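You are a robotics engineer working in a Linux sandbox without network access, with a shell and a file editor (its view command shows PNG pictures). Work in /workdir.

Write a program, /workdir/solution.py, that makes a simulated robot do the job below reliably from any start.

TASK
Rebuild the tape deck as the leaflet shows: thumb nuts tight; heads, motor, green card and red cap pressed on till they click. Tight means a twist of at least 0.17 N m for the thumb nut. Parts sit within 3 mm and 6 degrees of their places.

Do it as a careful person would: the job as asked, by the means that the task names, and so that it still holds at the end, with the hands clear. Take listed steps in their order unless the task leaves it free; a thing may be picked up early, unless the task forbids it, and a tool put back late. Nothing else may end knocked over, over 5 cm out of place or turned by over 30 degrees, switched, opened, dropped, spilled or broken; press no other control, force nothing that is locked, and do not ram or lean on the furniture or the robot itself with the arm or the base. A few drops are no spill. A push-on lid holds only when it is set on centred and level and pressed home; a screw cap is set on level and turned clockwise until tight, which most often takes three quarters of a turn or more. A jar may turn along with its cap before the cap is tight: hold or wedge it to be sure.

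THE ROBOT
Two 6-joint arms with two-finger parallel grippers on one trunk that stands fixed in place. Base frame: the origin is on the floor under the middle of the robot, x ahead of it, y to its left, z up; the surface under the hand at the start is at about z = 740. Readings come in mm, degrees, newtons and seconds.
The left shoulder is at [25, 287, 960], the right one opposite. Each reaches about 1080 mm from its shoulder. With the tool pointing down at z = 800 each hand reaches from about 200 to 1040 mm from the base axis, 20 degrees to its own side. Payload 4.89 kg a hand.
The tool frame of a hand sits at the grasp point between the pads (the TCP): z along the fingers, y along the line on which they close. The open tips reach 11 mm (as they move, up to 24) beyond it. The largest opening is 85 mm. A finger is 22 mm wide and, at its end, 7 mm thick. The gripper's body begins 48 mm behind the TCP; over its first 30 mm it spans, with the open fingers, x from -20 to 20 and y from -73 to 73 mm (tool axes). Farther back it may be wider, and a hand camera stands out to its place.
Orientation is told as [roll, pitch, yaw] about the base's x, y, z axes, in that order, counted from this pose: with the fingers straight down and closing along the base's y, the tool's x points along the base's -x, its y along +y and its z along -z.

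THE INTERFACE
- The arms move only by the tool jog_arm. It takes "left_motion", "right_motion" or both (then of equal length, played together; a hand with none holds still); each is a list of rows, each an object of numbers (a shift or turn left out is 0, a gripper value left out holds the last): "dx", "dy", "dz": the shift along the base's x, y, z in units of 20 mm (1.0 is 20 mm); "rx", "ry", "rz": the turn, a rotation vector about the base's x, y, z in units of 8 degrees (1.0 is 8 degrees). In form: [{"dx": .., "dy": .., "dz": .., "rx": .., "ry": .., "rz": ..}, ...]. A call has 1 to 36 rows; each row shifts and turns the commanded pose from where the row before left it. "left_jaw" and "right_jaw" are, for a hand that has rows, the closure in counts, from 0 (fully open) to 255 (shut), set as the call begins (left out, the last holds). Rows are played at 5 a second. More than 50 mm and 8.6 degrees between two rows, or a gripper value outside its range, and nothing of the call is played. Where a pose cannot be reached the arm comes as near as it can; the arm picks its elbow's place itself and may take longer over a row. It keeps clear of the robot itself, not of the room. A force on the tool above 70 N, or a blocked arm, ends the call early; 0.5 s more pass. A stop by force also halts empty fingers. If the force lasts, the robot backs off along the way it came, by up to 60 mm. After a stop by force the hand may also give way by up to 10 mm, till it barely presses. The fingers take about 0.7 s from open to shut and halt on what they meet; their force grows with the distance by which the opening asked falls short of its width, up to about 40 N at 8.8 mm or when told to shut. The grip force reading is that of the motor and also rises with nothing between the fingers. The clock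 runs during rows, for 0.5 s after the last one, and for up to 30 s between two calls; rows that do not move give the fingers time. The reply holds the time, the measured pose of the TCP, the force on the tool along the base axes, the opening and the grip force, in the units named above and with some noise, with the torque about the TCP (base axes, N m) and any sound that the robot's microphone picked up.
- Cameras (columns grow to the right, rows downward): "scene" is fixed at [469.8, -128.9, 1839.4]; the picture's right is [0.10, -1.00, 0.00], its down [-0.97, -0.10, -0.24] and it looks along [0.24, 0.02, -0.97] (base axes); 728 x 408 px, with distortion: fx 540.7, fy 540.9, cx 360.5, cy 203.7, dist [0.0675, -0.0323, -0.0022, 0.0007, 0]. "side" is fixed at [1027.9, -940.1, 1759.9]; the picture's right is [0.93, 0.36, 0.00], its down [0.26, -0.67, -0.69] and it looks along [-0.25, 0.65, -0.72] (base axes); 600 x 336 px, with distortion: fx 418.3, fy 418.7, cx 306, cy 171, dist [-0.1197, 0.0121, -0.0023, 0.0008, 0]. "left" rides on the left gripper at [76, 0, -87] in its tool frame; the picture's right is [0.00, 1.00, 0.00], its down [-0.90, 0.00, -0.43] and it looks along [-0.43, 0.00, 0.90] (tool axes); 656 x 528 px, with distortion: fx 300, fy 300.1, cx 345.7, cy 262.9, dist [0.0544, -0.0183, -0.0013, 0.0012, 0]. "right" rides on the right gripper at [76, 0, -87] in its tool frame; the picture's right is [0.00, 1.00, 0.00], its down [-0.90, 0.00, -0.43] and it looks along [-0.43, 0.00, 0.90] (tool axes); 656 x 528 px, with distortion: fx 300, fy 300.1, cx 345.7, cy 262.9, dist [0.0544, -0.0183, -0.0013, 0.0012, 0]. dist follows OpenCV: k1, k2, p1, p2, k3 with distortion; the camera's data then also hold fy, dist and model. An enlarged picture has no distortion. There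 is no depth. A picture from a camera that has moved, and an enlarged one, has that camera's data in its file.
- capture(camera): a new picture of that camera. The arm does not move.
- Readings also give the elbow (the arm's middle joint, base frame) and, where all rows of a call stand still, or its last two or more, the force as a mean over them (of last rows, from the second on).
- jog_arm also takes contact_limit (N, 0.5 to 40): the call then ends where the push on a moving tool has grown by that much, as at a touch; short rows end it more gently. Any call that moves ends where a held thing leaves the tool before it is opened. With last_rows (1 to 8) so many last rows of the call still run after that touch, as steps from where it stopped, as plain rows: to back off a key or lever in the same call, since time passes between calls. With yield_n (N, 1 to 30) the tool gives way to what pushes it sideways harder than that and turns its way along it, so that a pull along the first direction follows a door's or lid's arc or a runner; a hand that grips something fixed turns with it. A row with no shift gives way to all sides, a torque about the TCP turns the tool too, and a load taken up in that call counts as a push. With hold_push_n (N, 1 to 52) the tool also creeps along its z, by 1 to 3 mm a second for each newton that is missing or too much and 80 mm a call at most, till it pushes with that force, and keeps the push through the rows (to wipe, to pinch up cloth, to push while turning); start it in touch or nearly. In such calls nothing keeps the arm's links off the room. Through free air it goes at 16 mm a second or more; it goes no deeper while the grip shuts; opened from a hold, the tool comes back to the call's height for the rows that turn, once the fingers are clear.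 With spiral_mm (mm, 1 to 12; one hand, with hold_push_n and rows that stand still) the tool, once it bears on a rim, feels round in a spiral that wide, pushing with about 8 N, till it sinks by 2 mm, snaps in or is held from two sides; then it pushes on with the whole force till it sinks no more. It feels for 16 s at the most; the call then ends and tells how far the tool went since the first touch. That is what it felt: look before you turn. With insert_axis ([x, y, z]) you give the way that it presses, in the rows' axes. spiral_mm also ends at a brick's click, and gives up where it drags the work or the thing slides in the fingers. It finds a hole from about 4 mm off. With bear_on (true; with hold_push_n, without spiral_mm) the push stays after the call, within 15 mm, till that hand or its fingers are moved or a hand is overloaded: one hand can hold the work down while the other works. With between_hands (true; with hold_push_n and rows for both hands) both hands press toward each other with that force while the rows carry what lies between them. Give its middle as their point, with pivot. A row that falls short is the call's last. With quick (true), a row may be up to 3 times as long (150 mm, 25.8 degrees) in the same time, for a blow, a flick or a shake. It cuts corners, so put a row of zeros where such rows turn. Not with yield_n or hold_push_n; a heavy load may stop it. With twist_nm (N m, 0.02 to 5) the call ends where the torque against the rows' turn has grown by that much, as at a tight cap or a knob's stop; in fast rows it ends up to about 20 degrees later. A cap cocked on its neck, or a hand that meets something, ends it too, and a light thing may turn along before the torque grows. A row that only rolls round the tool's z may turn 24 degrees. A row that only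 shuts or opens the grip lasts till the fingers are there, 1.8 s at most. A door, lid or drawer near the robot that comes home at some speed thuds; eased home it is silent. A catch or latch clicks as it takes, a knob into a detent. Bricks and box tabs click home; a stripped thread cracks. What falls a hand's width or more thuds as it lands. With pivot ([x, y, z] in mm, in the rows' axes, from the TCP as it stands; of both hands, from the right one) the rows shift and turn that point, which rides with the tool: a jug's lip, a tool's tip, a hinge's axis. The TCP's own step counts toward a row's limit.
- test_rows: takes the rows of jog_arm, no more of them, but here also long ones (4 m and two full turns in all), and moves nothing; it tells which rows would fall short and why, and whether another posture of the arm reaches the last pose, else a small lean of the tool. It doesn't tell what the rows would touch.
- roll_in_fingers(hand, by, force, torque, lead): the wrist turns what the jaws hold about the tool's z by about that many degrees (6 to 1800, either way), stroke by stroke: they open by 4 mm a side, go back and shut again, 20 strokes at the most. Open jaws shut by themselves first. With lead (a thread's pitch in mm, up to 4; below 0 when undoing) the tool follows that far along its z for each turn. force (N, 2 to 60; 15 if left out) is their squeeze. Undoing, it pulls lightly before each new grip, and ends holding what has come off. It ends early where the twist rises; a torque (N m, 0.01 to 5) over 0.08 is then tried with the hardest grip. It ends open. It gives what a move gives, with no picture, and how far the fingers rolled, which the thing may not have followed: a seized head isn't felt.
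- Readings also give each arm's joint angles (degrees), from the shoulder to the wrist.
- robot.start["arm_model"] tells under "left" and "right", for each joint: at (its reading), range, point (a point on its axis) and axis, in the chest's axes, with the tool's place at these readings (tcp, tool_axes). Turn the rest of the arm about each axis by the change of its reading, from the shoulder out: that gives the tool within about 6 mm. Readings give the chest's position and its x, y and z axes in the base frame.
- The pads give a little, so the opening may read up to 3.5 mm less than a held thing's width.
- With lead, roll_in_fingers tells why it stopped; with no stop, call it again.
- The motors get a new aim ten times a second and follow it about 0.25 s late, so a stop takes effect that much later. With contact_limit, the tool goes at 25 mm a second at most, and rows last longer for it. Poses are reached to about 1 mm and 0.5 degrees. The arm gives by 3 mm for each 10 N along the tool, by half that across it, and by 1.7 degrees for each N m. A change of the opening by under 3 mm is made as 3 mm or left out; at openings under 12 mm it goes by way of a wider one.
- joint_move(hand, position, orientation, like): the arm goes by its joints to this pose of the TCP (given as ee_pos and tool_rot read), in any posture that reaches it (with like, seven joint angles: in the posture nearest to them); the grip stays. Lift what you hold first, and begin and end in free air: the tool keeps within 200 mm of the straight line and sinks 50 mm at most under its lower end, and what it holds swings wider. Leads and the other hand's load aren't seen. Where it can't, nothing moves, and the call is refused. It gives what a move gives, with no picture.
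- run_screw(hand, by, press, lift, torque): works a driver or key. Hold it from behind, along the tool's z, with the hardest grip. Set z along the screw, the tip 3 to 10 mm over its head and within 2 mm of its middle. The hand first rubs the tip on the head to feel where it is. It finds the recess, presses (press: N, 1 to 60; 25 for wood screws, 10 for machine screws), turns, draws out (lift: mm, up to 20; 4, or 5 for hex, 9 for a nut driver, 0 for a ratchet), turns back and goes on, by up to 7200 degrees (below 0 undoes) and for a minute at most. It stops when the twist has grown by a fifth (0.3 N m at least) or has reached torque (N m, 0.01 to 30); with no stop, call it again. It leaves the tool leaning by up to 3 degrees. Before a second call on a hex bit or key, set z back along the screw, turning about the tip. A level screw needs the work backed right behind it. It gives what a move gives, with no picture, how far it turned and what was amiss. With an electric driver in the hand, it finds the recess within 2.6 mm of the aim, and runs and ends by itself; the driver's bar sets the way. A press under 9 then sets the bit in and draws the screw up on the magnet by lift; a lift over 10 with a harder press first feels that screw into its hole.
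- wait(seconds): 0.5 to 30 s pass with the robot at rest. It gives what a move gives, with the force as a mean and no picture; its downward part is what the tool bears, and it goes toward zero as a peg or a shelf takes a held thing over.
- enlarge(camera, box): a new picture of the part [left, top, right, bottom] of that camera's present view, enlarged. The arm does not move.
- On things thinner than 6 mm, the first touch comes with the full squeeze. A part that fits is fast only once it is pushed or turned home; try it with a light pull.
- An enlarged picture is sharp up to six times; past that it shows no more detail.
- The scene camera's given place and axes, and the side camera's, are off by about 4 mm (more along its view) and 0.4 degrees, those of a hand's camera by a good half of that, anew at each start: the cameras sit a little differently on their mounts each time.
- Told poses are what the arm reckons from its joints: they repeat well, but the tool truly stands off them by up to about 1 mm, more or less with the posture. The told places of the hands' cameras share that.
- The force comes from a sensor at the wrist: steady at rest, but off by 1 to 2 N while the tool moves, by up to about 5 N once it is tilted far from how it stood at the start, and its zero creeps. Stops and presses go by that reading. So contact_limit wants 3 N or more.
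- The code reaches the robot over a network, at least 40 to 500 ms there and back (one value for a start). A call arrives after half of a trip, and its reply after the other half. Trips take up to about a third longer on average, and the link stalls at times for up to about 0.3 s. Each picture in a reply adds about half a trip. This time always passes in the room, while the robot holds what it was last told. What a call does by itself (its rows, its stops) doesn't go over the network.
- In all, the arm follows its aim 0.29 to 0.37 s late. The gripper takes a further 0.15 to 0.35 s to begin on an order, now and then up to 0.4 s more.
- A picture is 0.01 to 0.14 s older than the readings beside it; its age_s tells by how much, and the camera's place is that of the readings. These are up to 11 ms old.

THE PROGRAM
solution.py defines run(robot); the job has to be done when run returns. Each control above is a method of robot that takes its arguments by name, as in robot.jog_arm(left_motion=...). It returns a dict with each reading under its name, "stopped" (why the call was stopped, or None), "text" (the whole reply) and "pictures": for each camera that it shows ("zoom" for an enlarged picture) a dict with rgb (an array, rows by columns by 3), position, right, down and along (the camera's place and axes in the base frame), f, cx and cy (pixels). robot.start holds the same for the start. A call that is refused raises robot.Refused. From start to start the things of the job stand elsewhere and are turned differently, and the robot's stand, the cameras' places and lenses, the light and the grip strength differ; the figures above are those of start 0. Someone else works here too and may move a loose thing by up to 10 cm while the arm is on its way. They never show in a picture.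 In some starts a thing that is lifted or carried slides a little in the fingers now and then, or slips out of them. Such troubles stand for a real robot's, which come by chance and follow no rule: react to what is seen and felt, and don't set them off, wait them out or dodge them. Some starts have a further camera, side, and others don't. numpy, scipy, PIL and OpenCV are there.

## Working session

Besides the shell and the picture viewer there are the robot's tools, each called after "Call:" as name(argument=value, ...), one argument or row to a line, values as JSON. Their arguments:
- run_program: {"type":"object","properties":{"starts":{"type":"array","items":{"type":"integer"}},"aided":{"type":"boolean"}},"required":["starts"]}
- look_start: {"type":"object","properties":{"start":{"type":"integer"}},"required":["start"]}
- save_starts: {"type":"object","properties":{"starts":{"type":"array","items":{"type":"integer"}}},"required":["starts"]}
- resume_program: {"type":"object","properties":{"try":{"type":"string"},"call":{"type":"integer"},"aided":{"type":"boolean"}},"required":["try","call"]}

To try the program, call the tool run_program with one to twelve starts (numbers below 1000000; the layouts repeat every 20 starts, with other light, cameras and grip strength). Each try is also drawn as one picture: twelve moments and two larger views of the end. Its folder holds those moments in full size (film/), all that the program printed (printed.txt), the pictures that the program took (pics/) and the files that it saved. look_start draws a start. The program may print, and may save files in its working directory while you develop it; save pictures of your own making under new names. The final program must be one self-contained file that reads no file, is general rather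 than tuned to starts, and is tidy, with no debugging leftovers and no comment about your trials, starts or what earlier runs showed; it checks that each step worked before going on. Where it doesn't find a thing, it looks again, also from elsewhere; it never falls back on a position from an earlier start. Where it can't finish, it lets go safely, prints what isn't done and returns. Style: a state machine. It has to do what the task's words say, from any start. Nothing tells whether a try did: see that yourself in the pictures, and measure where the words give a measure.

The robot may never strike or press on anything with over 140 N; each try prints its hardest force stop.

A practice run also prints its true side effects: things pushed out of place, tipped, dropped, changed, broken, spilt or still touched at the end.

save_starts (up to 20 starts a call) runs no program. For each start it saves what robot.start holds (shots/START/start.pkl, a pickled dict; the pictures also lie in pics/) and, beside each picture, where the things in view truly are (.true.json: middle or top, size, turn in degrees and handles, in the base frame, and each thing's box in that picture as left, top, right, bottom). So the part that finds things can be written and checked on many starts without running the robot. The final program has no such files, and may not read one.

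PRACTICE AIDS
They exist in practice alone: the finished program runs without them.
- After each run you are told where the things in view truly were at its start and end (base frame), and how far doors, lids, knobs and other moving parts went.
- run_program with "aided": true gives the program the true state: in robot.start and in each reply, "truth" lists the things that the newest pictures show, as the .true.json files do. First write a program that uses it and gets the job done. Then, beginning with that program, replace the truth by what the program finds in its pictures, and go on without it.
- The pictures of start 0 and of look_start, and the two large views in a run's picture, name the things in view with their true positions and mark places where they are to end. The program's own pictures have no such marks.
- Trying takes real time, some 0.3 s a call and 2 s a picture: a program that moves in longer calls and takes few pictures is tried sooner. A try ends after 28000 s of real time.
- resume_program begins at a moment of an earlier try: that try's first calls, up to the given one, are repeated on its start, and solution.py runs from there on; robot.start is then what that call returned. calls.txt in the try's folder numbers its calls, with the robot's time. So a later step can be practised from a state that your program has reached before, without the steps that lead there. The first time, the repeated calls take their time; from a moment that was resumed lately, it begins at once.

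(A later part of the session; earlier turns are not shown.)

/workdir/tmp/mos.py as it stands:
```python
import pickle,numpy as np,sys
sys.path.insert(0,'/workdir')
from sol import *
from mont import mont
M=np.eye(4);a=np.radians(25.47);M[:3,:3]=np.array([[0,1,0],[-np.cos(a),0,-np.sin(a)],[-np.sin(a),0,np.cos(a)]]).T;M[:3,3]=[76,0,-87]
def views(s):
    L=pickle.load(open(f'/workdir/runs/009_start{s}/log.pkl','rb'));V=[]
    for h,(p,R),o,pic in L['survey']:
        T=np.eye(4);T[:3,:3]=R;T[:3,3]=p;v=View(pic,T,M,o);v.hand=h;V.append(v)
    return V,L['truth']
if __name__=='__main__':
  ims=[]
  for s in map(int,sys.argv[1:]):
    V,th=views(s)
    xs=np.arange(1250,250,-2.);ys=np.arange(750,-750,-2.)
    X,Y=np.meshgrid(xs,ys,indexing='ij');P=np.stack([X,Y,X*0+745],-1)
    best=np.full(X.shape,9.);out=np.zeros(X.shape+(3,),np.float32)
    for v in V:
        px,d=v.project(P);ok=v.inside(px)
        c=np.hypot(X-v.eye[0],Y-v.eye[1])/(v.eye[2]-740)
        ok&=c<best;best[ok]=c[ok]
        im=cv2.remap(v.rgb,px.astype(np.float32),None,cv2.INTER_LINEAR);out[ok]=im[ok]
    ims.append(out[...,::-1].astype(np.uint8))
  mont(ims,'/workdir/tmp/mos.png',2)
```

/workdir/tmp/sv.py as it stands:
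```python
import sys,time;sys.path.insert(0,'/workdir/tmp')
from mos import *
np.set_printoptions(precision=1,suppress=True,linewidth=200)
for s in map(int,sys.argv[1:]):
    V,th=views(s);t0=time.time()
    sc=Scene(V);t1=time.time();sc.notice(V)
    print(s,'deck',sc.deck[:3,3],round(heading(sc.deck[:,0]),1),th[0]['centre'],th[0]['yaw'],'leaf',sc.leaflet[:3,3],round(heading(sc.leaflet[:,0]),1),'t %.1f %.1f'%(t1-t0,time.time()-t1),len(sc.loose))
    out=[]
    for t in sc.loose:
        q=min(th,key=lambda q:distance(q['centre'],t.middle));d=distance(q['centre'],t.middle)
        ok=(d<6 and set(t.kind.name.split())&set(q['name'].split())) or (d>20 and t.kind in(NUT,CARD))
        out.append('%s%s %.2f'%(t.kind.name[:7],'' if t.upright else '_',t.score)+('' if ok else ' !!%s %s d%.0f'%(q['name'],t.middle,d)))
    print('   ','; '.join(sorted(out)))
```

```bash
cd /workdir/tmp && sed -i 's/t\.score/t.likeness/' sv.py && python3 sv.py 20 21 22 23 24 25 26 27 28 29 2>&1 | cut -c1-520
```

```text
20 deck [755.7 -59.7 764. ] 179.0 [757.0, -58.0, 779.0] 179.0 leaf [922.  -10.5 740. ] 2.1 t 3.6 3.6 20
    audio h_ 0.85; black r 0.81; bridge  0.88 !!bridge bar [550.9 -38.9 744.5] d8; dull dr 0.96; erase h_ 0.89; green c_ 0.82; guide r 0.94; guide r 0.99; idler g 0.77; large c 0.77; motor_ 0.80; pinch r 0.92; red cap 0.95; shiny d 0.90; small g 0.73; thumb n 0.88; thumb n 0.88; thumb n 0.89; unknown 0.00 !!guide roller [881.5  34.  752.5] d98; white r 0.77
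21 deck [807.9 -74.5 764. ] -88.0 [809.0, -75.0, 779.0] -88.0 leaf [ 992.  -185.3  740. ] 3.1 t 2.7 3.4 19
    audio h_ 0.88; black r 0.83; bridge  0.93; dull dr 0.89; erase h_ 0.90; green c_ 0.77; guide r 0.87; guide r 0.90; idler g 0.69; large c 0.83; motor_ 0.79; pinch r 0.96; red cap 0.86; shiny d 0.94; small g 0.69; thumb n 0.90; thumb n 0.90; thumb n 0.97; white r 0.86
22 deck [707.2 -44.1 764. ] -91.4 [710.0, -42.0, 779.0] -91.0 leaf [874. -66. 740.] 0.0 t 3.8 3.8 19
    audio h_ 0.61; black r 0.80; bridge  0.90; dull dr 0.96; erase h_ 0.97; green c_ 0.82; guide r 0.89; guide r 0.91; idler g 0.62; large c 0.79; motor_ 0.76; pinch r 0.94; red cap 0.98; shiny d 0.93; small g 0.69; thumb n 0.89; thumb n 0.90; thumb n 0.93; white r 0.73
23 deck [796.   87.1 764. ] -90.0 [800.0, 86.0, 779.0] -90.0 leaf [993.4 126.3 740. ] -2.7 t 3.6 4.7 19
    audio h_ 0.96; black r 0.76 !!reel table [699.9 443.5 750.5] d6; bridge  0.86; dull dr 0.96; erase h_ 0.90; green c_ 0.77; guide r 0.91; guide r 0.94; idler g 0.74; large c 0.81; motor_ 0.79; pinch r 0.61; red cap 0.93; shiny d 0.76; small g 0.76; thumb n 0.82; thumb n 0.84; thumb n 0.97; white r 0.68
24 deck [724.2 -43.3 764. ] -85.9 [725.0, -44.0, 779.0] -86.0 leaf [933.6 -61.9 740. ] -2.2 t 2.8 3.8 19
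    audio h_ 0.92; black r 0.86; bridge  0.94; dull dr 0.90; erase h_ 0.78; green c_ 0.84; guide r 0.92; guide r 0.93; idler g 0.82; large c 0.82; motor_ 0.73; pinch r 0.95; red cap 0.98; shiny d 0.92; small g 0.68; thumb n 0.88; thumb n 0.90; thumb n 0.91; white r 0.84
25 deck [ 714.  -125.2  764. ] 106.5 [711.0, -125.0, 779.0] 107.0 leaf [906.6 -77.4 740. ] -8.5 t 3.5 3.4 18
    audio h_ 0.89; black r 0.83; bridge  0.94; dull dr 0.94; erase h_ 0.93; green c_ 0.76; guide r 0.95; idler g 0.69; large c 0.76; motor_ 0.86; pinch r 0.97; red cap 0.98; shiny d 0.93; small g 0.75; thumb n 0.89; thumb n 0.91; thumb n 0.93; white r 0.83
26 deck [691.4 -15.2 764. ] -89.6 [690.0, -16.0, 779.0] -90.0 leaf [883.5   5.9 740. ] -0.2 t 2.7 3.6 19
    audio h_ 0.87; black r 0.74; bridge  0.91; dull dr 0.96; erase h_ 0.91; green c_ 0.80; guide r 0.88; guide r 0.97; idler g 0.64; large c 0.87; motor_ 0.89; pinch r 0.85; red cap 0.96; shiny d 0.91; small g 0.83; thumb n 0.69; thumb n 0.81; thumb n 0.91; white r 0.83
27 deck [710.6  20.7 764. ] -0.4 [712.0, 22.0, 779.0] -1.0 leaf [912.  -71.7 740. ] 0.3 t 2.8 3.7 19
    audio h_ 0.89; black r 0.84; bridge  0.92; dull dr 0.95; erase h_ 0.81; green c_ 0.79; guide r 0.93; guide r 0.93; idler g 0.76; large c 0.86; motor_ 0.83; pinch r 0.90; red cap 0.97; shiny d 0.94; small g 0.70; thumb n 0.71; thumb n 0.83; thumb n 0.89; white r 0.72
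28 deck [687.4  74.5 764. ] -87.2 [688.0, 76.0, 779.0] -87.0 leaf [883.3  82.6 740. ] 1.5 t 3.1 4.2 19
    audio h_ 0.79; black r 0.79; bridge  0.93; dull dr 0.95; erase h_ 0.90; green c_ 0.81; guide r 0.88; guide r 0.94; idler g 0.76; large c 0.82; motor_ 0.67; pinch r 0.96; red cap 0.93; shiny d 0.93; small g 0.67; thumb n 0.78; thumb n 0.88; thumb n 0.89; white r 0.62
29 deck [ 733.3 -113.5  764. ] -87.8 [736.0, -113.0, 779.0] -88.0 leaf [ 922.  -127.2  740. ] 1.5 t 3.3 3.8 19
    audio h_ 0.83; black r 0.86; bridge  0.93; dull dr 0.93 !!dull drum half [931.  297.1 752. ] d6; erase h_ 0.80; green c_ 0.80; guide r 0.91; guide r 0.92; idler g 0.63; large c 0.77; motor_ 0.90; pinch r 0.78; red cap 0.93; shiny d 0.94; small g 0.82; thumb n 0.88; thumb n 0.94; thumb n 0.95; white r 0.78
```

```bash
cd /workdir && ls && cat build.sh && wc -l src/*.py && cat solution.py
```

```text
__pycache__
build.sh
dbg.py
devlib.py
devrun.py
fitch.py
fitch2.py
fitch3.py
fitp.py
geo.py
lg.sh
mont.py
pics
runs
shots
sol.py
solution.py
src
start0
tmp
cat src/*.py > sol.py
  171 src/10_base.py
  133 src/20_things.py
  250 src/30_vision.py
  260 src/40_scene.py
  151 src/50_arm.py
  194 src/60_plan.py
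  365 src/70_job.py
 1524 total
import sys; sys.path[:0]=['/workdir','/workdir/tmp']
import devrun,exp_sp
def run(robot): devrun.main(robot,resume=('010_start28',107),body=exp_sp.nut5)
```

```bash
cd /workdir && cat src/10_base.py src/20_things.py
```

```text
"""Rebuilds the tape deck that the leaflet shows.

The hand cameras survey the table. Every thing is located by fitting the edges of a small 3-D
model to enlarged pictures. A state machine then takes the leaflet's steps in order: it finds the
part, stands it up or hands it over by way of the table if need be, measures how it sits in the
fingers, sets it on its pin, presses or screws it home and looks whether it is in place.
Lengths are in mm, angles in degrees, poses are 4 x 4 matrices in the base frame.
"""
from contextlib import suppress
from dataclasses import dataclass, replace
from functools import cache, cached_property
from itertools import product

import cv2
import numpy as np
from scipy.spatial.transform import Rotation

HANDS = ("left", "right")
TABLE = 740.0
PLATE = 24.0
UP = np.array([0.0, 0.0, 1.0])


# ---------------------------------------------------------------- poses

def turn(axis, degrees):
    """A pose that turns about the named axis or about a unit vector."""
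    axis = np.eye(3)["xyz".index(axis)] if isinstance(axis, str) else axis
    pose = np.eye(4)
    pose[:3, :3] = cv2.Rodrigues(np.radians(degrees) * np.asarray(axis, float))[0]
    return pose


def spin(vector):
    """A pose that turns by a rotation vector."""
    return turn(vector, 1.0)


def shift(*offset):
    pose = np.eye(4)
    pose[:3, 3] = offset
    return pose


def placed(pose, position):
    """The same orientation at another position."""
    pose = pose.copy()
    pose[:3, 3] = position
    return pose


def raised(pose, height):
    return shift(0, 0, height) @ pose


def inverse(pose):
    back = np.eye(4)
    back[:3, :3] = pose[:3, :3].T
    back[:3, 3] = -pose[:3, 3] @ pose[:3, :3]
    return back


def apply(pose, points):
    return np.asarray(points, float) @ pose[:3, :3].T + pose[:3, 3]


def rotation_between(start, end):
    """The rotation vector, in base axes, that turns one pose's axes into the other's."""
    return Rotation.from_matrix(end[:3, :3] @ start[:3, :3].T).as_rotvec(degrees=True)


def distance(a, b):
    """The level distance between two positions."""
    return float(np.hypot(a[0] - b[0], a[1] - b[1]))


def wrap(degrees):
    return (degrees + 180.0) % 360.0 - 180.0


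def heading(vector):
    return float(np.degrees(np.arctan2(vector[1], vector[0])))


def lean_of(axis):
    """The rotation vector that tips the vertical over into the given unit vector."""
    side = np.hypot(axis[0], axis[1])
    angle = np.degrees(np.arctan2(side, axis[2]))
    return np.array([-axis[1], axis[0], 0.0]) * angle / max(side, 1e-9)


FINGERS_DOWN = turn("y", 180)


def tool_pose(position, yaw, lean=0.0):
    """Fingers down, turned by yaw, their tips swung away from the camera's side by lean."""
    return placed(turn("z", yaw) @ turn("y", -lean) @ FINGERS_DOWN, position)


# ---------------------------------------------------------------- shapes

class Shape:
    """Upright cylinders (x, y, r, z0, z1) and boxes (x0, x1, y0, y1, z0, z1), with rings
    (x, y, r, z) and flat frames (given as boxes) drawn on them."""

    def __init__(self, cylinders=(), boxes=(), rings=(), frames=(), step=1.0):
        self.cylinders = np.array(cylinders, float).reshape(-1, 5)
        self.boxes = np.array(boxes, float).reshape(-1, 3, 2)
        self.step = step
        rims = [[self._circle(x, y, r, z) for z in ends] for x, y, r, *ends in cylinders]
        corners = [np.array(np.meshgrid(*box)).reshape(3, -1).T for box in self.boxes]
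        self.solids = [np.vstack([rim[0] for rim in pair]) for pair in rims] + corners
        self.outline = np.vstack(self.solids)
        self.middle = (self.outline.min(0) + self.outline.max(0)) / 2
        self.radius = float(np.linalg.norm(self.outline - self.middle, axis=1).max())
        edges = [rim for pair in rims for rim in pair] + [self._circle(*ring) for ring in rings]
        for box in (*boxes, *frames):
            edges += self._box_edges(np.reshape(box, (3, 2)))
        self._points, self._tangents = (np.vstack(part) for part in zip(*edges))

    def _circle(self, x, y, r, z):
        angle = np.linspace(0, 2 * np.pi, max(16, int(2 * np.pi * r / self.step)), endpoint=False)
        cos, sin = np.cos(angle), np.sin(angle)
        return np.c_[x + r * cos, y + r * sin, z + 0 * cos], np.c_[-sin, cos, 0 * cos]

    def _line(self, start, end):
        run = np.subtract(end, start)
        length = np.linalg.norm(run)
        count = int(length / self.step)
        share = (np.arange(count)[:, None] + 1) / (count + 1)
        return start + share * run, np.tile(run / length, (count, 1))

    def _box_edges(self, box):
        corners = np.unique(np.array(np.meshgrid(*box)).reshape(3, -1).T, axis=0)
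        return [self._line(a, b) for i, a in enumerate(corners) for b in corners[:i]
                if np.count_nonzero(a != b) == 1]

    def edges(self, eye):
        """Points and tangents of the edges that are in sight from the eye."""
        edges = [(self._points, self._tangents)]
        for x, y, r, z0, z1 in self.cylinders:
            away = np.hypot(eye[0] - x, eye[1] - y)
            if away > r and z1 - z0 > 2 * self.step:
                towards = np.arctan2(eye[1] - y, eye[0] - x)
                for angle in towards + np.array([-1, 1]) * np.arccos(r / away):
                    side = x + r * np.cos(angle), y + r * np.sin(angle)
                    edges.append(self._line(np.array([*side, z0]), np.array([*side, z1])))
        points, tangents = (np.vstack(part) for part in zip(*edges))
        seen = ~self.hides(points, eye)
        return points[seen], tangents[seen]

    def hides(self, points, eye, grow=-0.12):
        """Which of the points lie behind one of the solids, seen from the eye."""
        start, ray = points[:, None], (eye - points + 1e-9)[:, None]
        low = (self.boxes[..., 0] - grow - start) / ray
        high = (self.boxes[..., 1] + grow - start) / ray
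        enter, leave = np.minimum(low, high).max(2), np.maximum(low, high).min(2)
        hidden = (np.maximum(enter, 0) < leave).any(1)
        x, y, r, z0, z1 = self.cylinders.T
        dx, dy = start[..., 0] - x, start[..., 1] - y
        a, b = ray[..., 0] ** 2 + ray[..., 1] ** 2, dx * ray[..., 0] + dy * ray[..., 1]
        root = np.sqrt(np.maximum(b * b - a * (dx * dx + dy * dy - (r + grow) ** 2), 0))
        low, high = ((z - start[..., 2]) / ray[..., 2] for z in (z0 - grow, z1 + grow))
        enter = np.maximum((-b - root) / a, np.minimum(low, high))
        leave = np.minimum((-b + root) / a, np.maximum(low, high))
        return hidden | (np.maximum(enter, 0) < leave).any(1)


def block(half_x, half_y, z0, z1, x=0.0, y=0.0):
    return x - half_x, x + half_x, y - half_y, y + half_y, z0, z1


# ---------------------------------------------------------------- the deck and its parts

def drum(hub, height):
    return Shape([(0, 0, 30.8, 0, 14), (0, 0, hub, 14, height)],
                 rings=[(0, 0, 3.3, height), (0, 0, 3.3, 0)], step=1.5)


def gear(radius, hub, height):
    return Shape([(0, 0, radius - 1.4, 0, 5), (0, 0, hub, 5, height)], step=0.8,
                 rings=[(0, 0, 2.83, height), (0, 0, 2.83, 0), (0, 0, radius, 0), (0, 0, radius, 5)])


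def roller(radius, height, *rings):
    return Shape([(0, 0, radius, 0, height)],
                 rings=[(0, 0, r, z) for r in rings for z in (0, height)], step=0.6)


def head(half_width, window):
    faces = [block(window, 0, 12.5, 21.8, y=y) for y in (-8, 8)]
    return Shape(boxes=[block(half_width - 0.15, 7.85, 0, 24.7)], step=0.8,
                 frames=[block(half_width - 0.15, 7.85, 9.4, 9.4), block(4, 2.2, 0, 0), *faces])


def pin(x, y, radius, top, collar):
    return [(x, y, 5.4, 0, collar), (x, y, radius, collar, top - 1)]


# The deck's frame lies in the middle of its plate, x to the right and y towards the two posts.
DECK = Shape(
    cylinders=[*pin(-84, 18, 2, 27.3, 5), *pin(24, 18, 2, 27.3, 5), *pin(66, 20, 2.5, 32.4, 3.5),
               *pin(66, 8.5, 1.8, 23.7, 2), *pin(104, -17.3, 2.5, 19.5, 1.6),
               *pin(98, -58, 2.5, 20.5, 1.6), *pin(-66, -56, 2.5, 24.5, 1.6),
               *pin(-21, -56, 2.5, 19.5, 1.6), *pin(24, -56, 2.5, 24.5, 1.6),
               (-30, 36, 21.2, 0, 5.1), (-30, 36, 2.95, 5.1, 51),
               (110, 22, 13.4, 0, 1.1), (110, 22, 2.9, 1.1, 7.5),
               (-119, 82, 6, 0, 34.8), (-119, 82, 2.95, 34.8, 53),
               (119, 82, 6, 0, 34.8), (119, 82, 2.95, 34.8, 53)],
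    boxes=[block(134.4, 94.4, -8, -0.6),
           block(12.4, 9.4, 0, 1.1, 34, 54), block(3.5, 1.4, 1.1, 8.2, 34, 54),
           block(8.4, 9.4, 0, 1.1, -116, -4), block(3.5, 1.4, 1.1, 8.2, -116, -4),
           block(21.4, 7.4, 0, 1.1, -98, 50), block(15, 1.1, 1.1, 6.8, -98, 50)],
    step=2.0)

# The leaflet's frame lies on the table under its lower edge; the sheet leans back along x.
LEAFLET = Shape(boxes=[(x, x + 6, -213, 213, 0, 17 + 1.74 * x) for x in range(0, 144, 6)]
                + [(144, 300, -213, 213, 0, 268)],
                step=50.0)

FALLEN, ON_ITS_SIDE = turn("x", 90), turn("y", 90)


@dataclass(eq=False)
class Kind:
    """A kind of part. Its frame lies in the middle of its foot, with z up as it is mounted."""
    name: str
    shape: Shape
    colour: tuple = ()      # its tint against the table (see View.tints), and the share of it so tinted
    widths: tuple = ()      # between the pads: one if it is round, else along x and along y
    hold: float = 0.0       # the height of the fingertips when it is held from above
    rests: tuple = ()       # the ways it may lie, other than upright
    off_centre: float = 0.0  # how far from its middle it is held, towards the camera's side

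    @property
    def waist(self):
        return self.shape.middle[2]

    @property
    def round(self):
        return len(self.widths) == 1

    def resting(self, rest, spot, yaw, floor=TABLE):
        """Its pose when it lies so, with its middle over the spot."""
        pose = turn("z", yaw) @ rest
        middle, lowest = apply(pose, self.shape.middle), apply(pose, self.shape.outline)[:, 2].min()
        return placed(pose, (spot[0] - middle[0], spot[1] - middle[1], floor - lowest))


DULL_DRUM = Kind("dull drum half", drum(11.7, 24), (0.29, 0.14, -0.05, 0.55), (23.4,), 15.5)
SHINY_DRUM = Kind("shiny drum half", drum(19, 23), (-0.41, -0.25, -0.17, 0.25), (38,), 15.2)
NUT = Kind("thumb nut", Shape([(0, 0, 6, 0, 5), (0, 0, 12.3, 5, 14)], rings=[(0, 0, 3.35, 14)]),
           (0.45, -0.25, 0.3, 0.6), (25,), 3, (FALLEN,))
PINCH_ROLLER = Kind("pinch roller", roller(8.5, 21.9, 2.9, 5), (0.24, 0.12, -0.85, 0.3), (17,), 6, (FALLEN,))
GUIDE_ROLLER = Kind("guide roller", roller(6.5, 20.7, 2.33), (0.27, 0.03, 0.2, 0.5), (13,), 6, (FALLEN,))
AUDIO_HEAD = Kind("audio head", head(11, 6.5), (0.48, 0.56, -0.55, 0.4), (22, 16), 10, (FALLEN, ON_ITS_SIDE))
ERASE_HEAD = Kind("erase head", head(7, 4.3), (0.85, -0.6, -0.2, 0.5), (14, 16), 10, (FALLEN, ON_ITS_SIDE))
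CAP = Kind("red cap", roller(6.45, 10.2), (1.2, 0.06, -0.7, 0.5), (13,), 2, (FALLEN,))
CARD = Kind("green card", Shape(
    boxes=[block(19.8, 5.9, 0, 8.1), block(19, 0.8, 8.1, 29.3), block(9.8, 4, 13.5, 26.4),
           block(2.5, 2, 16, 24.9, -14.5), block(2.5, 2, 16, 24.9, 14.5)]),
    (-0.36, -0.24, -0.28, 0.13), (40, 8), 17, (turn("x", 95),))
MOTOR = Kind("motor", Shape([(0, 0, 12.1, 0, 26), (0, 0, 4.5, 29.2, 32.7)],
                            rings=[(0, 0, 3.2, 0), (0, 0, 12.1, 8.8)]),
             (0.28, 0.08, 0.06, 0.5), (24.2,), 10, (FALLEN,))
BLACK_REEL = Kind("black reel table", gear(25, 8, 21), (0.26, 0.22, -0.88, 0.7), (17,), 7)
WHITE_REEL = Kind("white reel table", gear(25, 8, 21), (0.29, 0.14, 0.47, 0.7), (17,), 7)
IDLER = Kind("idler gear", gear(20, 6.9, 16), (0.52, -0.9, 0.1, 0.6), (14,), 6.5)
SMALL_GEAR = Kind("small gear", gear(14, 6.4, 16), (-0.12, 0.78, -0.49, 0.6), (13,), 6.5)
CAM_GEAR = Kind("large cam gear", gear(27, 7.9, 17), (0.25, 0.19, 0.0, 0.7), (16,), 6.5)
BAR = Kind("bridge bar", Shape(boxes=[block(129.7, 8.8, 0, 9)], step=2.0,
                               rings=[(x, 0, r, 9) for x in (-119, 119) for r in (3.4, 4.2)]),
           (0.26, 0.2, -0.42, 0.5), (260, 18), 1.5, off_centre=25)


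@dataclass(eq=False)
class Step:
    """One part of the leaflet, and where on the deck it belongs."""
    kind: Kind
    place: tuple            # of its foot
    pin_top: float
    fastening: str = ""

    @property
    def hover(self):
        """How far above its place the part is held for a look at both."""
        return 72 - self.place[2]


STEPS = (
    Step(DULL_DRUM, (-30, 36, 5.1), 52), Step(SHINY_DRUM, (-30, 36, 19.1), 52),
    Step(NUT, (-30, 36, 42.1), 52, "screw"),
    Step(PINCH_ROLLER, (66, 20, 3.5), 32.4),
    Step(GUIDE_ROLLER, (-84, 18, 5), 27.3), Step(GUIDE_ROLLER, (24, 18, 5), 27.3),
    Step(AUDIO_HEAD, (34, 54, 1.1), 8.2, "press"), Step(ERASE_HEAD, (-116, -4, 1.1), 8.2, "press"),
    Step(CAP, (66, 20, 26), 32.4, "press"),
    Step(CARD, (-98, 50, 1.1), 6.8, "press"), Step(MOTOR, (110, 22, 1.1), 7.5, "press"),
    Step(BLACK_REEL, (24, -56, 1.6), 24.5), Step(IDLER, (-21, -56, 1.6), 19.5),
    Step(WHITE_REEL, (-66, -56, 1.6), 24.5),
    Step(SMALL_GEAR, (104, -17.3, 1.6), 19.5), Step(CAM_GEAR, (98, -58, 1.6), 20.5),
    Step(BAR, (0, 82, 35), 54),
    Step(NUT, (-119, 82, 44), 54, "screw"), Step(NUT, (119, 82, 44), 54, "screw"),
)
KINDS = tuple(dict.fromkeys(step.kind for step in STEPS))
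```

```bash
cd /workdir && cat src/30_vision.py
```

```text
# ---------------------------------------------------------------- seeing

TABLE_TINT = (-0.24, -0.26)


def disc(radius):
    return cv2.getStructuringElement(cv2.MORPH_ELLIPSE, (2 * int(radius) + 1,) * 2)


def fingertip(opening):
    """How far the tips reach beyond the TCP."""
    return float(np.interp(opening, [0, 18, 31, 45, 58, 72, 85],
                           [23.4, 23.2, 22.6, 21.0, 18.7, 14.9, 10.2]))


def gripper_boxes(opening):
    """The fingers, their links and the palm, in the tool's frame."""
    tip, gap = fingertip(opening), opening / 2
    boxes = [(-20, 20, -45, 45, -95, -48)]
    for half, y0, y1, z0, z1 in ((11, gap, gap + 7, tip - 37.5, tip),
                                 (9, gap + 7, gap + 13.5, tip - 40, tip - 5.5),
                                 (19, gap, gap + 34, tip - 62, tip - 38),
                                 (19, min(gap, 20), 76, -95, tip - 62)):
        boxes += [(-half, half, y0, y1, z0, z1), (-half, half, -y1, -y0, z0, z1)]
    return boxes


class View:
    """An enlarged picture from a hand's camera, with the hand as it stood."""

    def __init__(self, picture, tool, mount, opening):
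        self.rgb = np.asarray(picture["rgb"], np.float32)
        self.image = cv2.GaussianBlur(np.sqrt(self.rgb + 4), (0, 0), 0.8)
        self.size = np.array(self.rgb.shape[1::-1])
        self.focal = picture["f"]
        self.centre = np.array([picture["cx"], picture["cy"]])
        self.tool = tool
        self.gripper = Shape(boxes=gripper_boxes(opening), step=20.0)
        self._tinted = {}
        self.mount_on(mount)

    def mount_on(self, mount):
        self.camera = self.tool @ mount
        self.eye = self.camera[:3, 3]
        self._responses = {}

    def project(self, points):
        """Pixels of points in the base frame, and their depths."""
        local = (points - self.eye) @ self.camera[:3, :3]
        depth = np.maximum(local[..., 2], 1e-3)
        return local[..., :2] / depth[..., None] * self.focal + self.centre, depth

    def ray(self, pixel):
        return self.camera[:3, :3] @ np.append((pixel - self.centre) / self.focal, 1.0)

    def inside(self, pixels, border=3):
        return ((pixels > border) & (pixels < self.size - 1 - border)).all(-1)

    def unblocked(self, points, others=()):
        """Which points neither the gripper nor the other (shape, pose) pairs hide."""
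        free = np.ones(len(points), bool)
        for shape, pose in ((self.gripper, self.tool), *others):
            back = inverse(pose)
            free &= ~shape.hides(apply(back, points), apply(back, self.eye), 0.6)
        return free

    def per_mm(self, point):
        """Pixels to the millimetre at the point."""
        return self.focal / float(self.project(point)[1])

    @cached_property
    def tints(self):
        """Each pixel's log red / green, log blue / green and log green, less the table's there."""
        red, green, blue = cv2.split(np.log(cv2.GaussianBlur(self.rgb, (0, 0), 1.2) + 6))
        tints = np.dstack([red - green, blue - green, green])
        sample = tints[4::8, 4::8]
        table = (np.abs(sample[..., :2] - TABLE_TINT) < 0.13).all(2)
        usual = np.float32(np.median(sample[table], 0) if table.sum() > 80 else (*TABLE_TINT, 4.5))
        table = np.float32((np.abs(sample - usual) < (0.08, 0.08, 0.7)).all(2))
        light = (cv2.GaussianBlur(table * (sample[..., 2] - usual[2]), (0, 0), 7)
                 / (cv2.GaussianBlur(table, (0, 0), 7) + 0.02))
        tints[..., 2] -= cv2.resize(light, tuple(self.size))
        return tints - usual

    @cached_property
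    def foreign(self):
        """The pixels that do not show the bare table."""
        mask = np.hypot(self.tints[..., 0], self.tints[..., 1]) > 0.11
        return cv2.morphologyEx(mask.astype(np.uint8), cv2.MORPH_CLOSE, disc(2)) > 0

    def tinted(self, tint):
        """The pixels that may show a thing of this tint; a bright thing may be lost in glare."""
        if tint not in self._tinted:
            red, blue = np.abs(tint[:2])
            room = np.array([0.07 + 0.2 * red, 0.08 + 0.25 * blue, 0.3 + 1.5 * np.hypot(tint[0] - 0.27, tint[1] - 0.16)])
            mask = cv2.inRange(self.tints, tuple(tint - room), tuple(tint + room)) > 0
            self._tinted[tint] = mask | (self.rgb[..., 0] > 232) if tint[2] > 0.05 else mask
        return self._tinted[tint]

    def silhouette(self, *placements, grow=0):
        """The pixels that the (shape, pose) pairs cover."""
        mask = np.zeros(self.size[::-1], np.uint8)
        for shape, pose in placements:
            for solid in shape.solids:
                pixels, depth = self.project(apply(pose, solid))
                if (depth > 5).sum() > 2:
                    cv2.fillConvexPoly(mask, cv2.convexHull(pixels[depth > 5].round().astype(np.int32)), 1)
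        return (cv2.dilate(mask, disc(grow)) if grow else mask) > 0

    def edges(self, shape, pose, others=()):
        """The shape's edge points in sight: places, pixels, normals in the picture, depths."""
        points, tangents = shape.edges(apply(inverse(pose), self.eye))
        points, ahead = apply(pose, points), apply(pose, points + 0.1 * tangents)
        pixels, depth = self.project(points)
        along = self.project(ahead)[0] - pixels
        length = np.linalg.norm(along, axis=1) + 1e-9
        keep = self.inside(pixels) & (length * depth > 0.03 * self.focal)
        keep[keep] = self.unblocked(points[keep], others)
        normals = np.c_[-along[:, 1], along[:, 0]] / length[:, None]
        return points[keep], pixels[keep], normals[keep], depth[keep]

    def nearest_edges(self, pixels, normals, reach):
        """Along each normal, the offset and the contrast of the likeliest edge within reach."""
        offsets = np.arange(-reach - 2, reach + 3.0)
        tangents = np.c_[-normals[:, 1], normals[:, 0]]
        profile = 0
        for aside in (-1.5, 0.0, 1.5):
            at = (pixels + aside * tangents)[:, None] + offsets[:, None] * normals[:, None]
            profile = profile + cv2.remap(self.image, at.astype(np.float32), None, cv2.INTER_LINEAR,
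                                          borderMode=cv2.BORDER_REPLICATE) / 3
        slope = np.linalg.norm(profile[:, 2:] - profile[:, :-2], axis=2)
        offsets, inner = offsets[2:-2], slope[:, 1:-1]
        peaks = inner * ((inner >= slope[:, 2:]) & (inner > slope[:, :-2]))
        best = (np.sqrt(peaks) * np.exp(-0.5 * (offsets / (0.6 * reach)) ** 2)).argmax(1)
        row = np.arange(len(best))
        before, top, after = (slope[row, best + i] for i in range(3))
        fine = 0.5 * (before - after) / np.minimum(before - 2 * top + after, -1e-6)
        return offsets[best] + np.clip(fine, -0.5, 0.5), peaks[row, best]

    def responses(self, scale):
        """For eight directions, how much each pixel of the scaled picture looks like an edge."""
        if scale not in self._responses:
            small = cv2.resize(self.image, None, fx=scale, fy=scale, interpolation=cv2.INTER_AREA)
            dx, dy = (cv2.Sobel(small, -1, *order, scale=0.25) for order in ((1, 0), (0, 1)))
            slopes = [np.linalg.norm(dx * np.cos(angle) + dy * np.sin(angle), axis=2)
                      for angle in np.arange(8) * np.pi / 8]
            clear = [np.maximum(slopes[i] - slopes[(i + 4) % 8] - 0.1, 0) for i in range(8)]
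            self._responses[scale] = np.array([cv2.GaussianBlur(c / (c + 0.6), (0, 0), 0.8)
                                               for c in clear])
        return self._responses[scale]


def scan(view, shape, pose, reach, normal=UP, others=(), grain=0.7):
    """Slides the shape over the plane with this normal; returns the best score and its pose."""
    middle = apply(pose, shape.middle)
    centre, depth = view.project(middle)
    scale = min(1.0, float(np.ceil(10 * depth / (view.focal * grain))) / 10)
    _, pixels, normals, _ = view.edges(shape, pose, others)
    if len(pixels) < 12:
        return 0.0, pose
    span = max(1, int(reach * view.focal / depth * scale))
    responses = view.responses(scale)
    columns, rows = np.round((pixels + 0.5) * scale - 0.5).astype(int).T
    sectors = np.round(np.arctan2(normals[:, 1], normals[:, 0]) * 8 / np.pi).astype(int) % 8
    every = max(1, len(pixels) // 160)
    steps = np.arange(-span, span + 1)
    rows = np.clip(rows[::every, None] + steps, 0, responses.shape[1] - 1)
    columns = np.clip(columns[::every, None] + steps, 0, responses.shape[2] - 1)
    scores = responses[sectors[::every, None, None], rows[:, :, None], columns[:, None]].mean(0)
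    row, column = np.unravel_index(scores.argmax(), scores.shape)
    ray = view.ray(centre + np.array([steps[column], steps[row]]) / scale)
    found = view.eye + ray * ((middle - view.eye) @ normal) / (ray @ normal)
    return float(scores.max()), shift(*(found - middle)) @ pose


def edge_equations(view, shape, pose, reach, others):
    """For each edge point that has a match: its place, the direction in which a move shows in
    the picture, how far the match lies that way (mm) and a weight."""
    points, pixels, normals, depth = view.edges(shape, pose, others)
    if not len(points):
        return points, points, depth, depth
    per_mm = view.focal / depth
    offsets, contrast = view.nearest_edges(pixels, normals, max(3, int(reach * np.median(per_mm))))
    inward = -((pixels - view.centre) * normals).sum(1) / view.focal
    directions = np.c_[normals, inward] @ view.camera[:3, :3].T
    return points, directions, offsets / per_mm, np.clip((contrast - 0.2) / 0.6, 0, 1)


def twist_rows(points, directions, frame):
    """How a shift and a turn, along and about the frame's axes, show at the edge points."""
    arms = np.radians(np.cross(points - frame[:3, 3], directions))
    return np.c_[directions @ frame[:3, :3], arms @ frame[:3, :3]]


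def twisted(frame, twist):
    """The move, in the base frame, that a shift and a turn in the given frame amount to."""
    return frame @ placed(spin(twist[3:]), twist[:3]) @ inverse(frame)


def solve_robustly(rows, errors, weights, reach, spread, gone):
    """The step that best meets the edges; spread tells how far from its start each value may go."""
    stiffness = (1.0 / np.maximum(spread, 1e-4)) ** 2
    step = np.zeros(len(stiffness))
    for _ in range(6):
        trust = weights / (1 + ((errors - rows @ step) / (0.3 * reach)) ** 2)
        step = np.linalg.solve(rows.T @ (rows * trust[:, None]) + np.diag(stiffness),
                               rows.T @ (trust * errors) - stiffness * gone)
    return step


def fit(views, shape, pose, spread, axes=np.eye(4), others=(), reaches=(2, 1.4, 1, 0.7, 0.7)):
    """Moves the shape, along and about the given axes, onto the edges in the pictures."""
    gone = np.zeros(6)
    for reach in reaches:
        frame = placed(axes, apply(pose, shape.middle))
        matches = [edge_equations(view, shape, pose, reach, others) for view in views]
        points, directions, errors, weights = (np.concatenate(part) for part in zip(*matches))
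        step = solve_robustly(twist_rows(points, directions, frame), errors, weights, reach,
                              np.array(spread, float), gone)
        gone += step
        pose = twisted(frame, step) @ pose
    return pose


def support(views, shape, pose, others=(), tolerance=0.5):
    """The share of the shape's edges in sight that the pictures bear out."""
    matches = [edge_equations(view, shape, pose, 2 * tolerance, others) for view in views]
    _, _, errors, weights = (np.concatenate(part) for part in zip(*matches))
    return float((weights * (np.abs(errors) < tolerance)).sum() / max(len(errors), 30))


def calibrate(views, mount, deck):
    """Finds how the camera truly sits on the hand, from pictures of the deck from all round."""
    spread = np.array([20, 20, 0.05, 0.02, 0.02, 5, 3, 3, 3, 0.3, 0.3, 0.3])
    gone = np.zeros(12)
    for reach in (5, 4, 3, 2, 1.4, 1, 0.7, 0.7):
        frame, equations = placed(np.eye(4), deck[:3, 3]), []
        for view in views:
            points, directions, errors, weights = edge_equations(view, DECK, deck, reach, ())
            equations.append((np.c_[twist_rows(points, directions, frame),
                                    -twist_rows(points, directions, view.camera)], errors, weights))
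        step = solve_robustly(*(np.concatenate(part) for part in zip(*equations)), reach, spread, gone)
        gone += step
        deck = twisted(frame, step[:6]) @ deck
        mount = mount @ twisted(np.eye(4), step[6:])
        for view in views:
            view.mount_on(mount)
    return mount, deck
```

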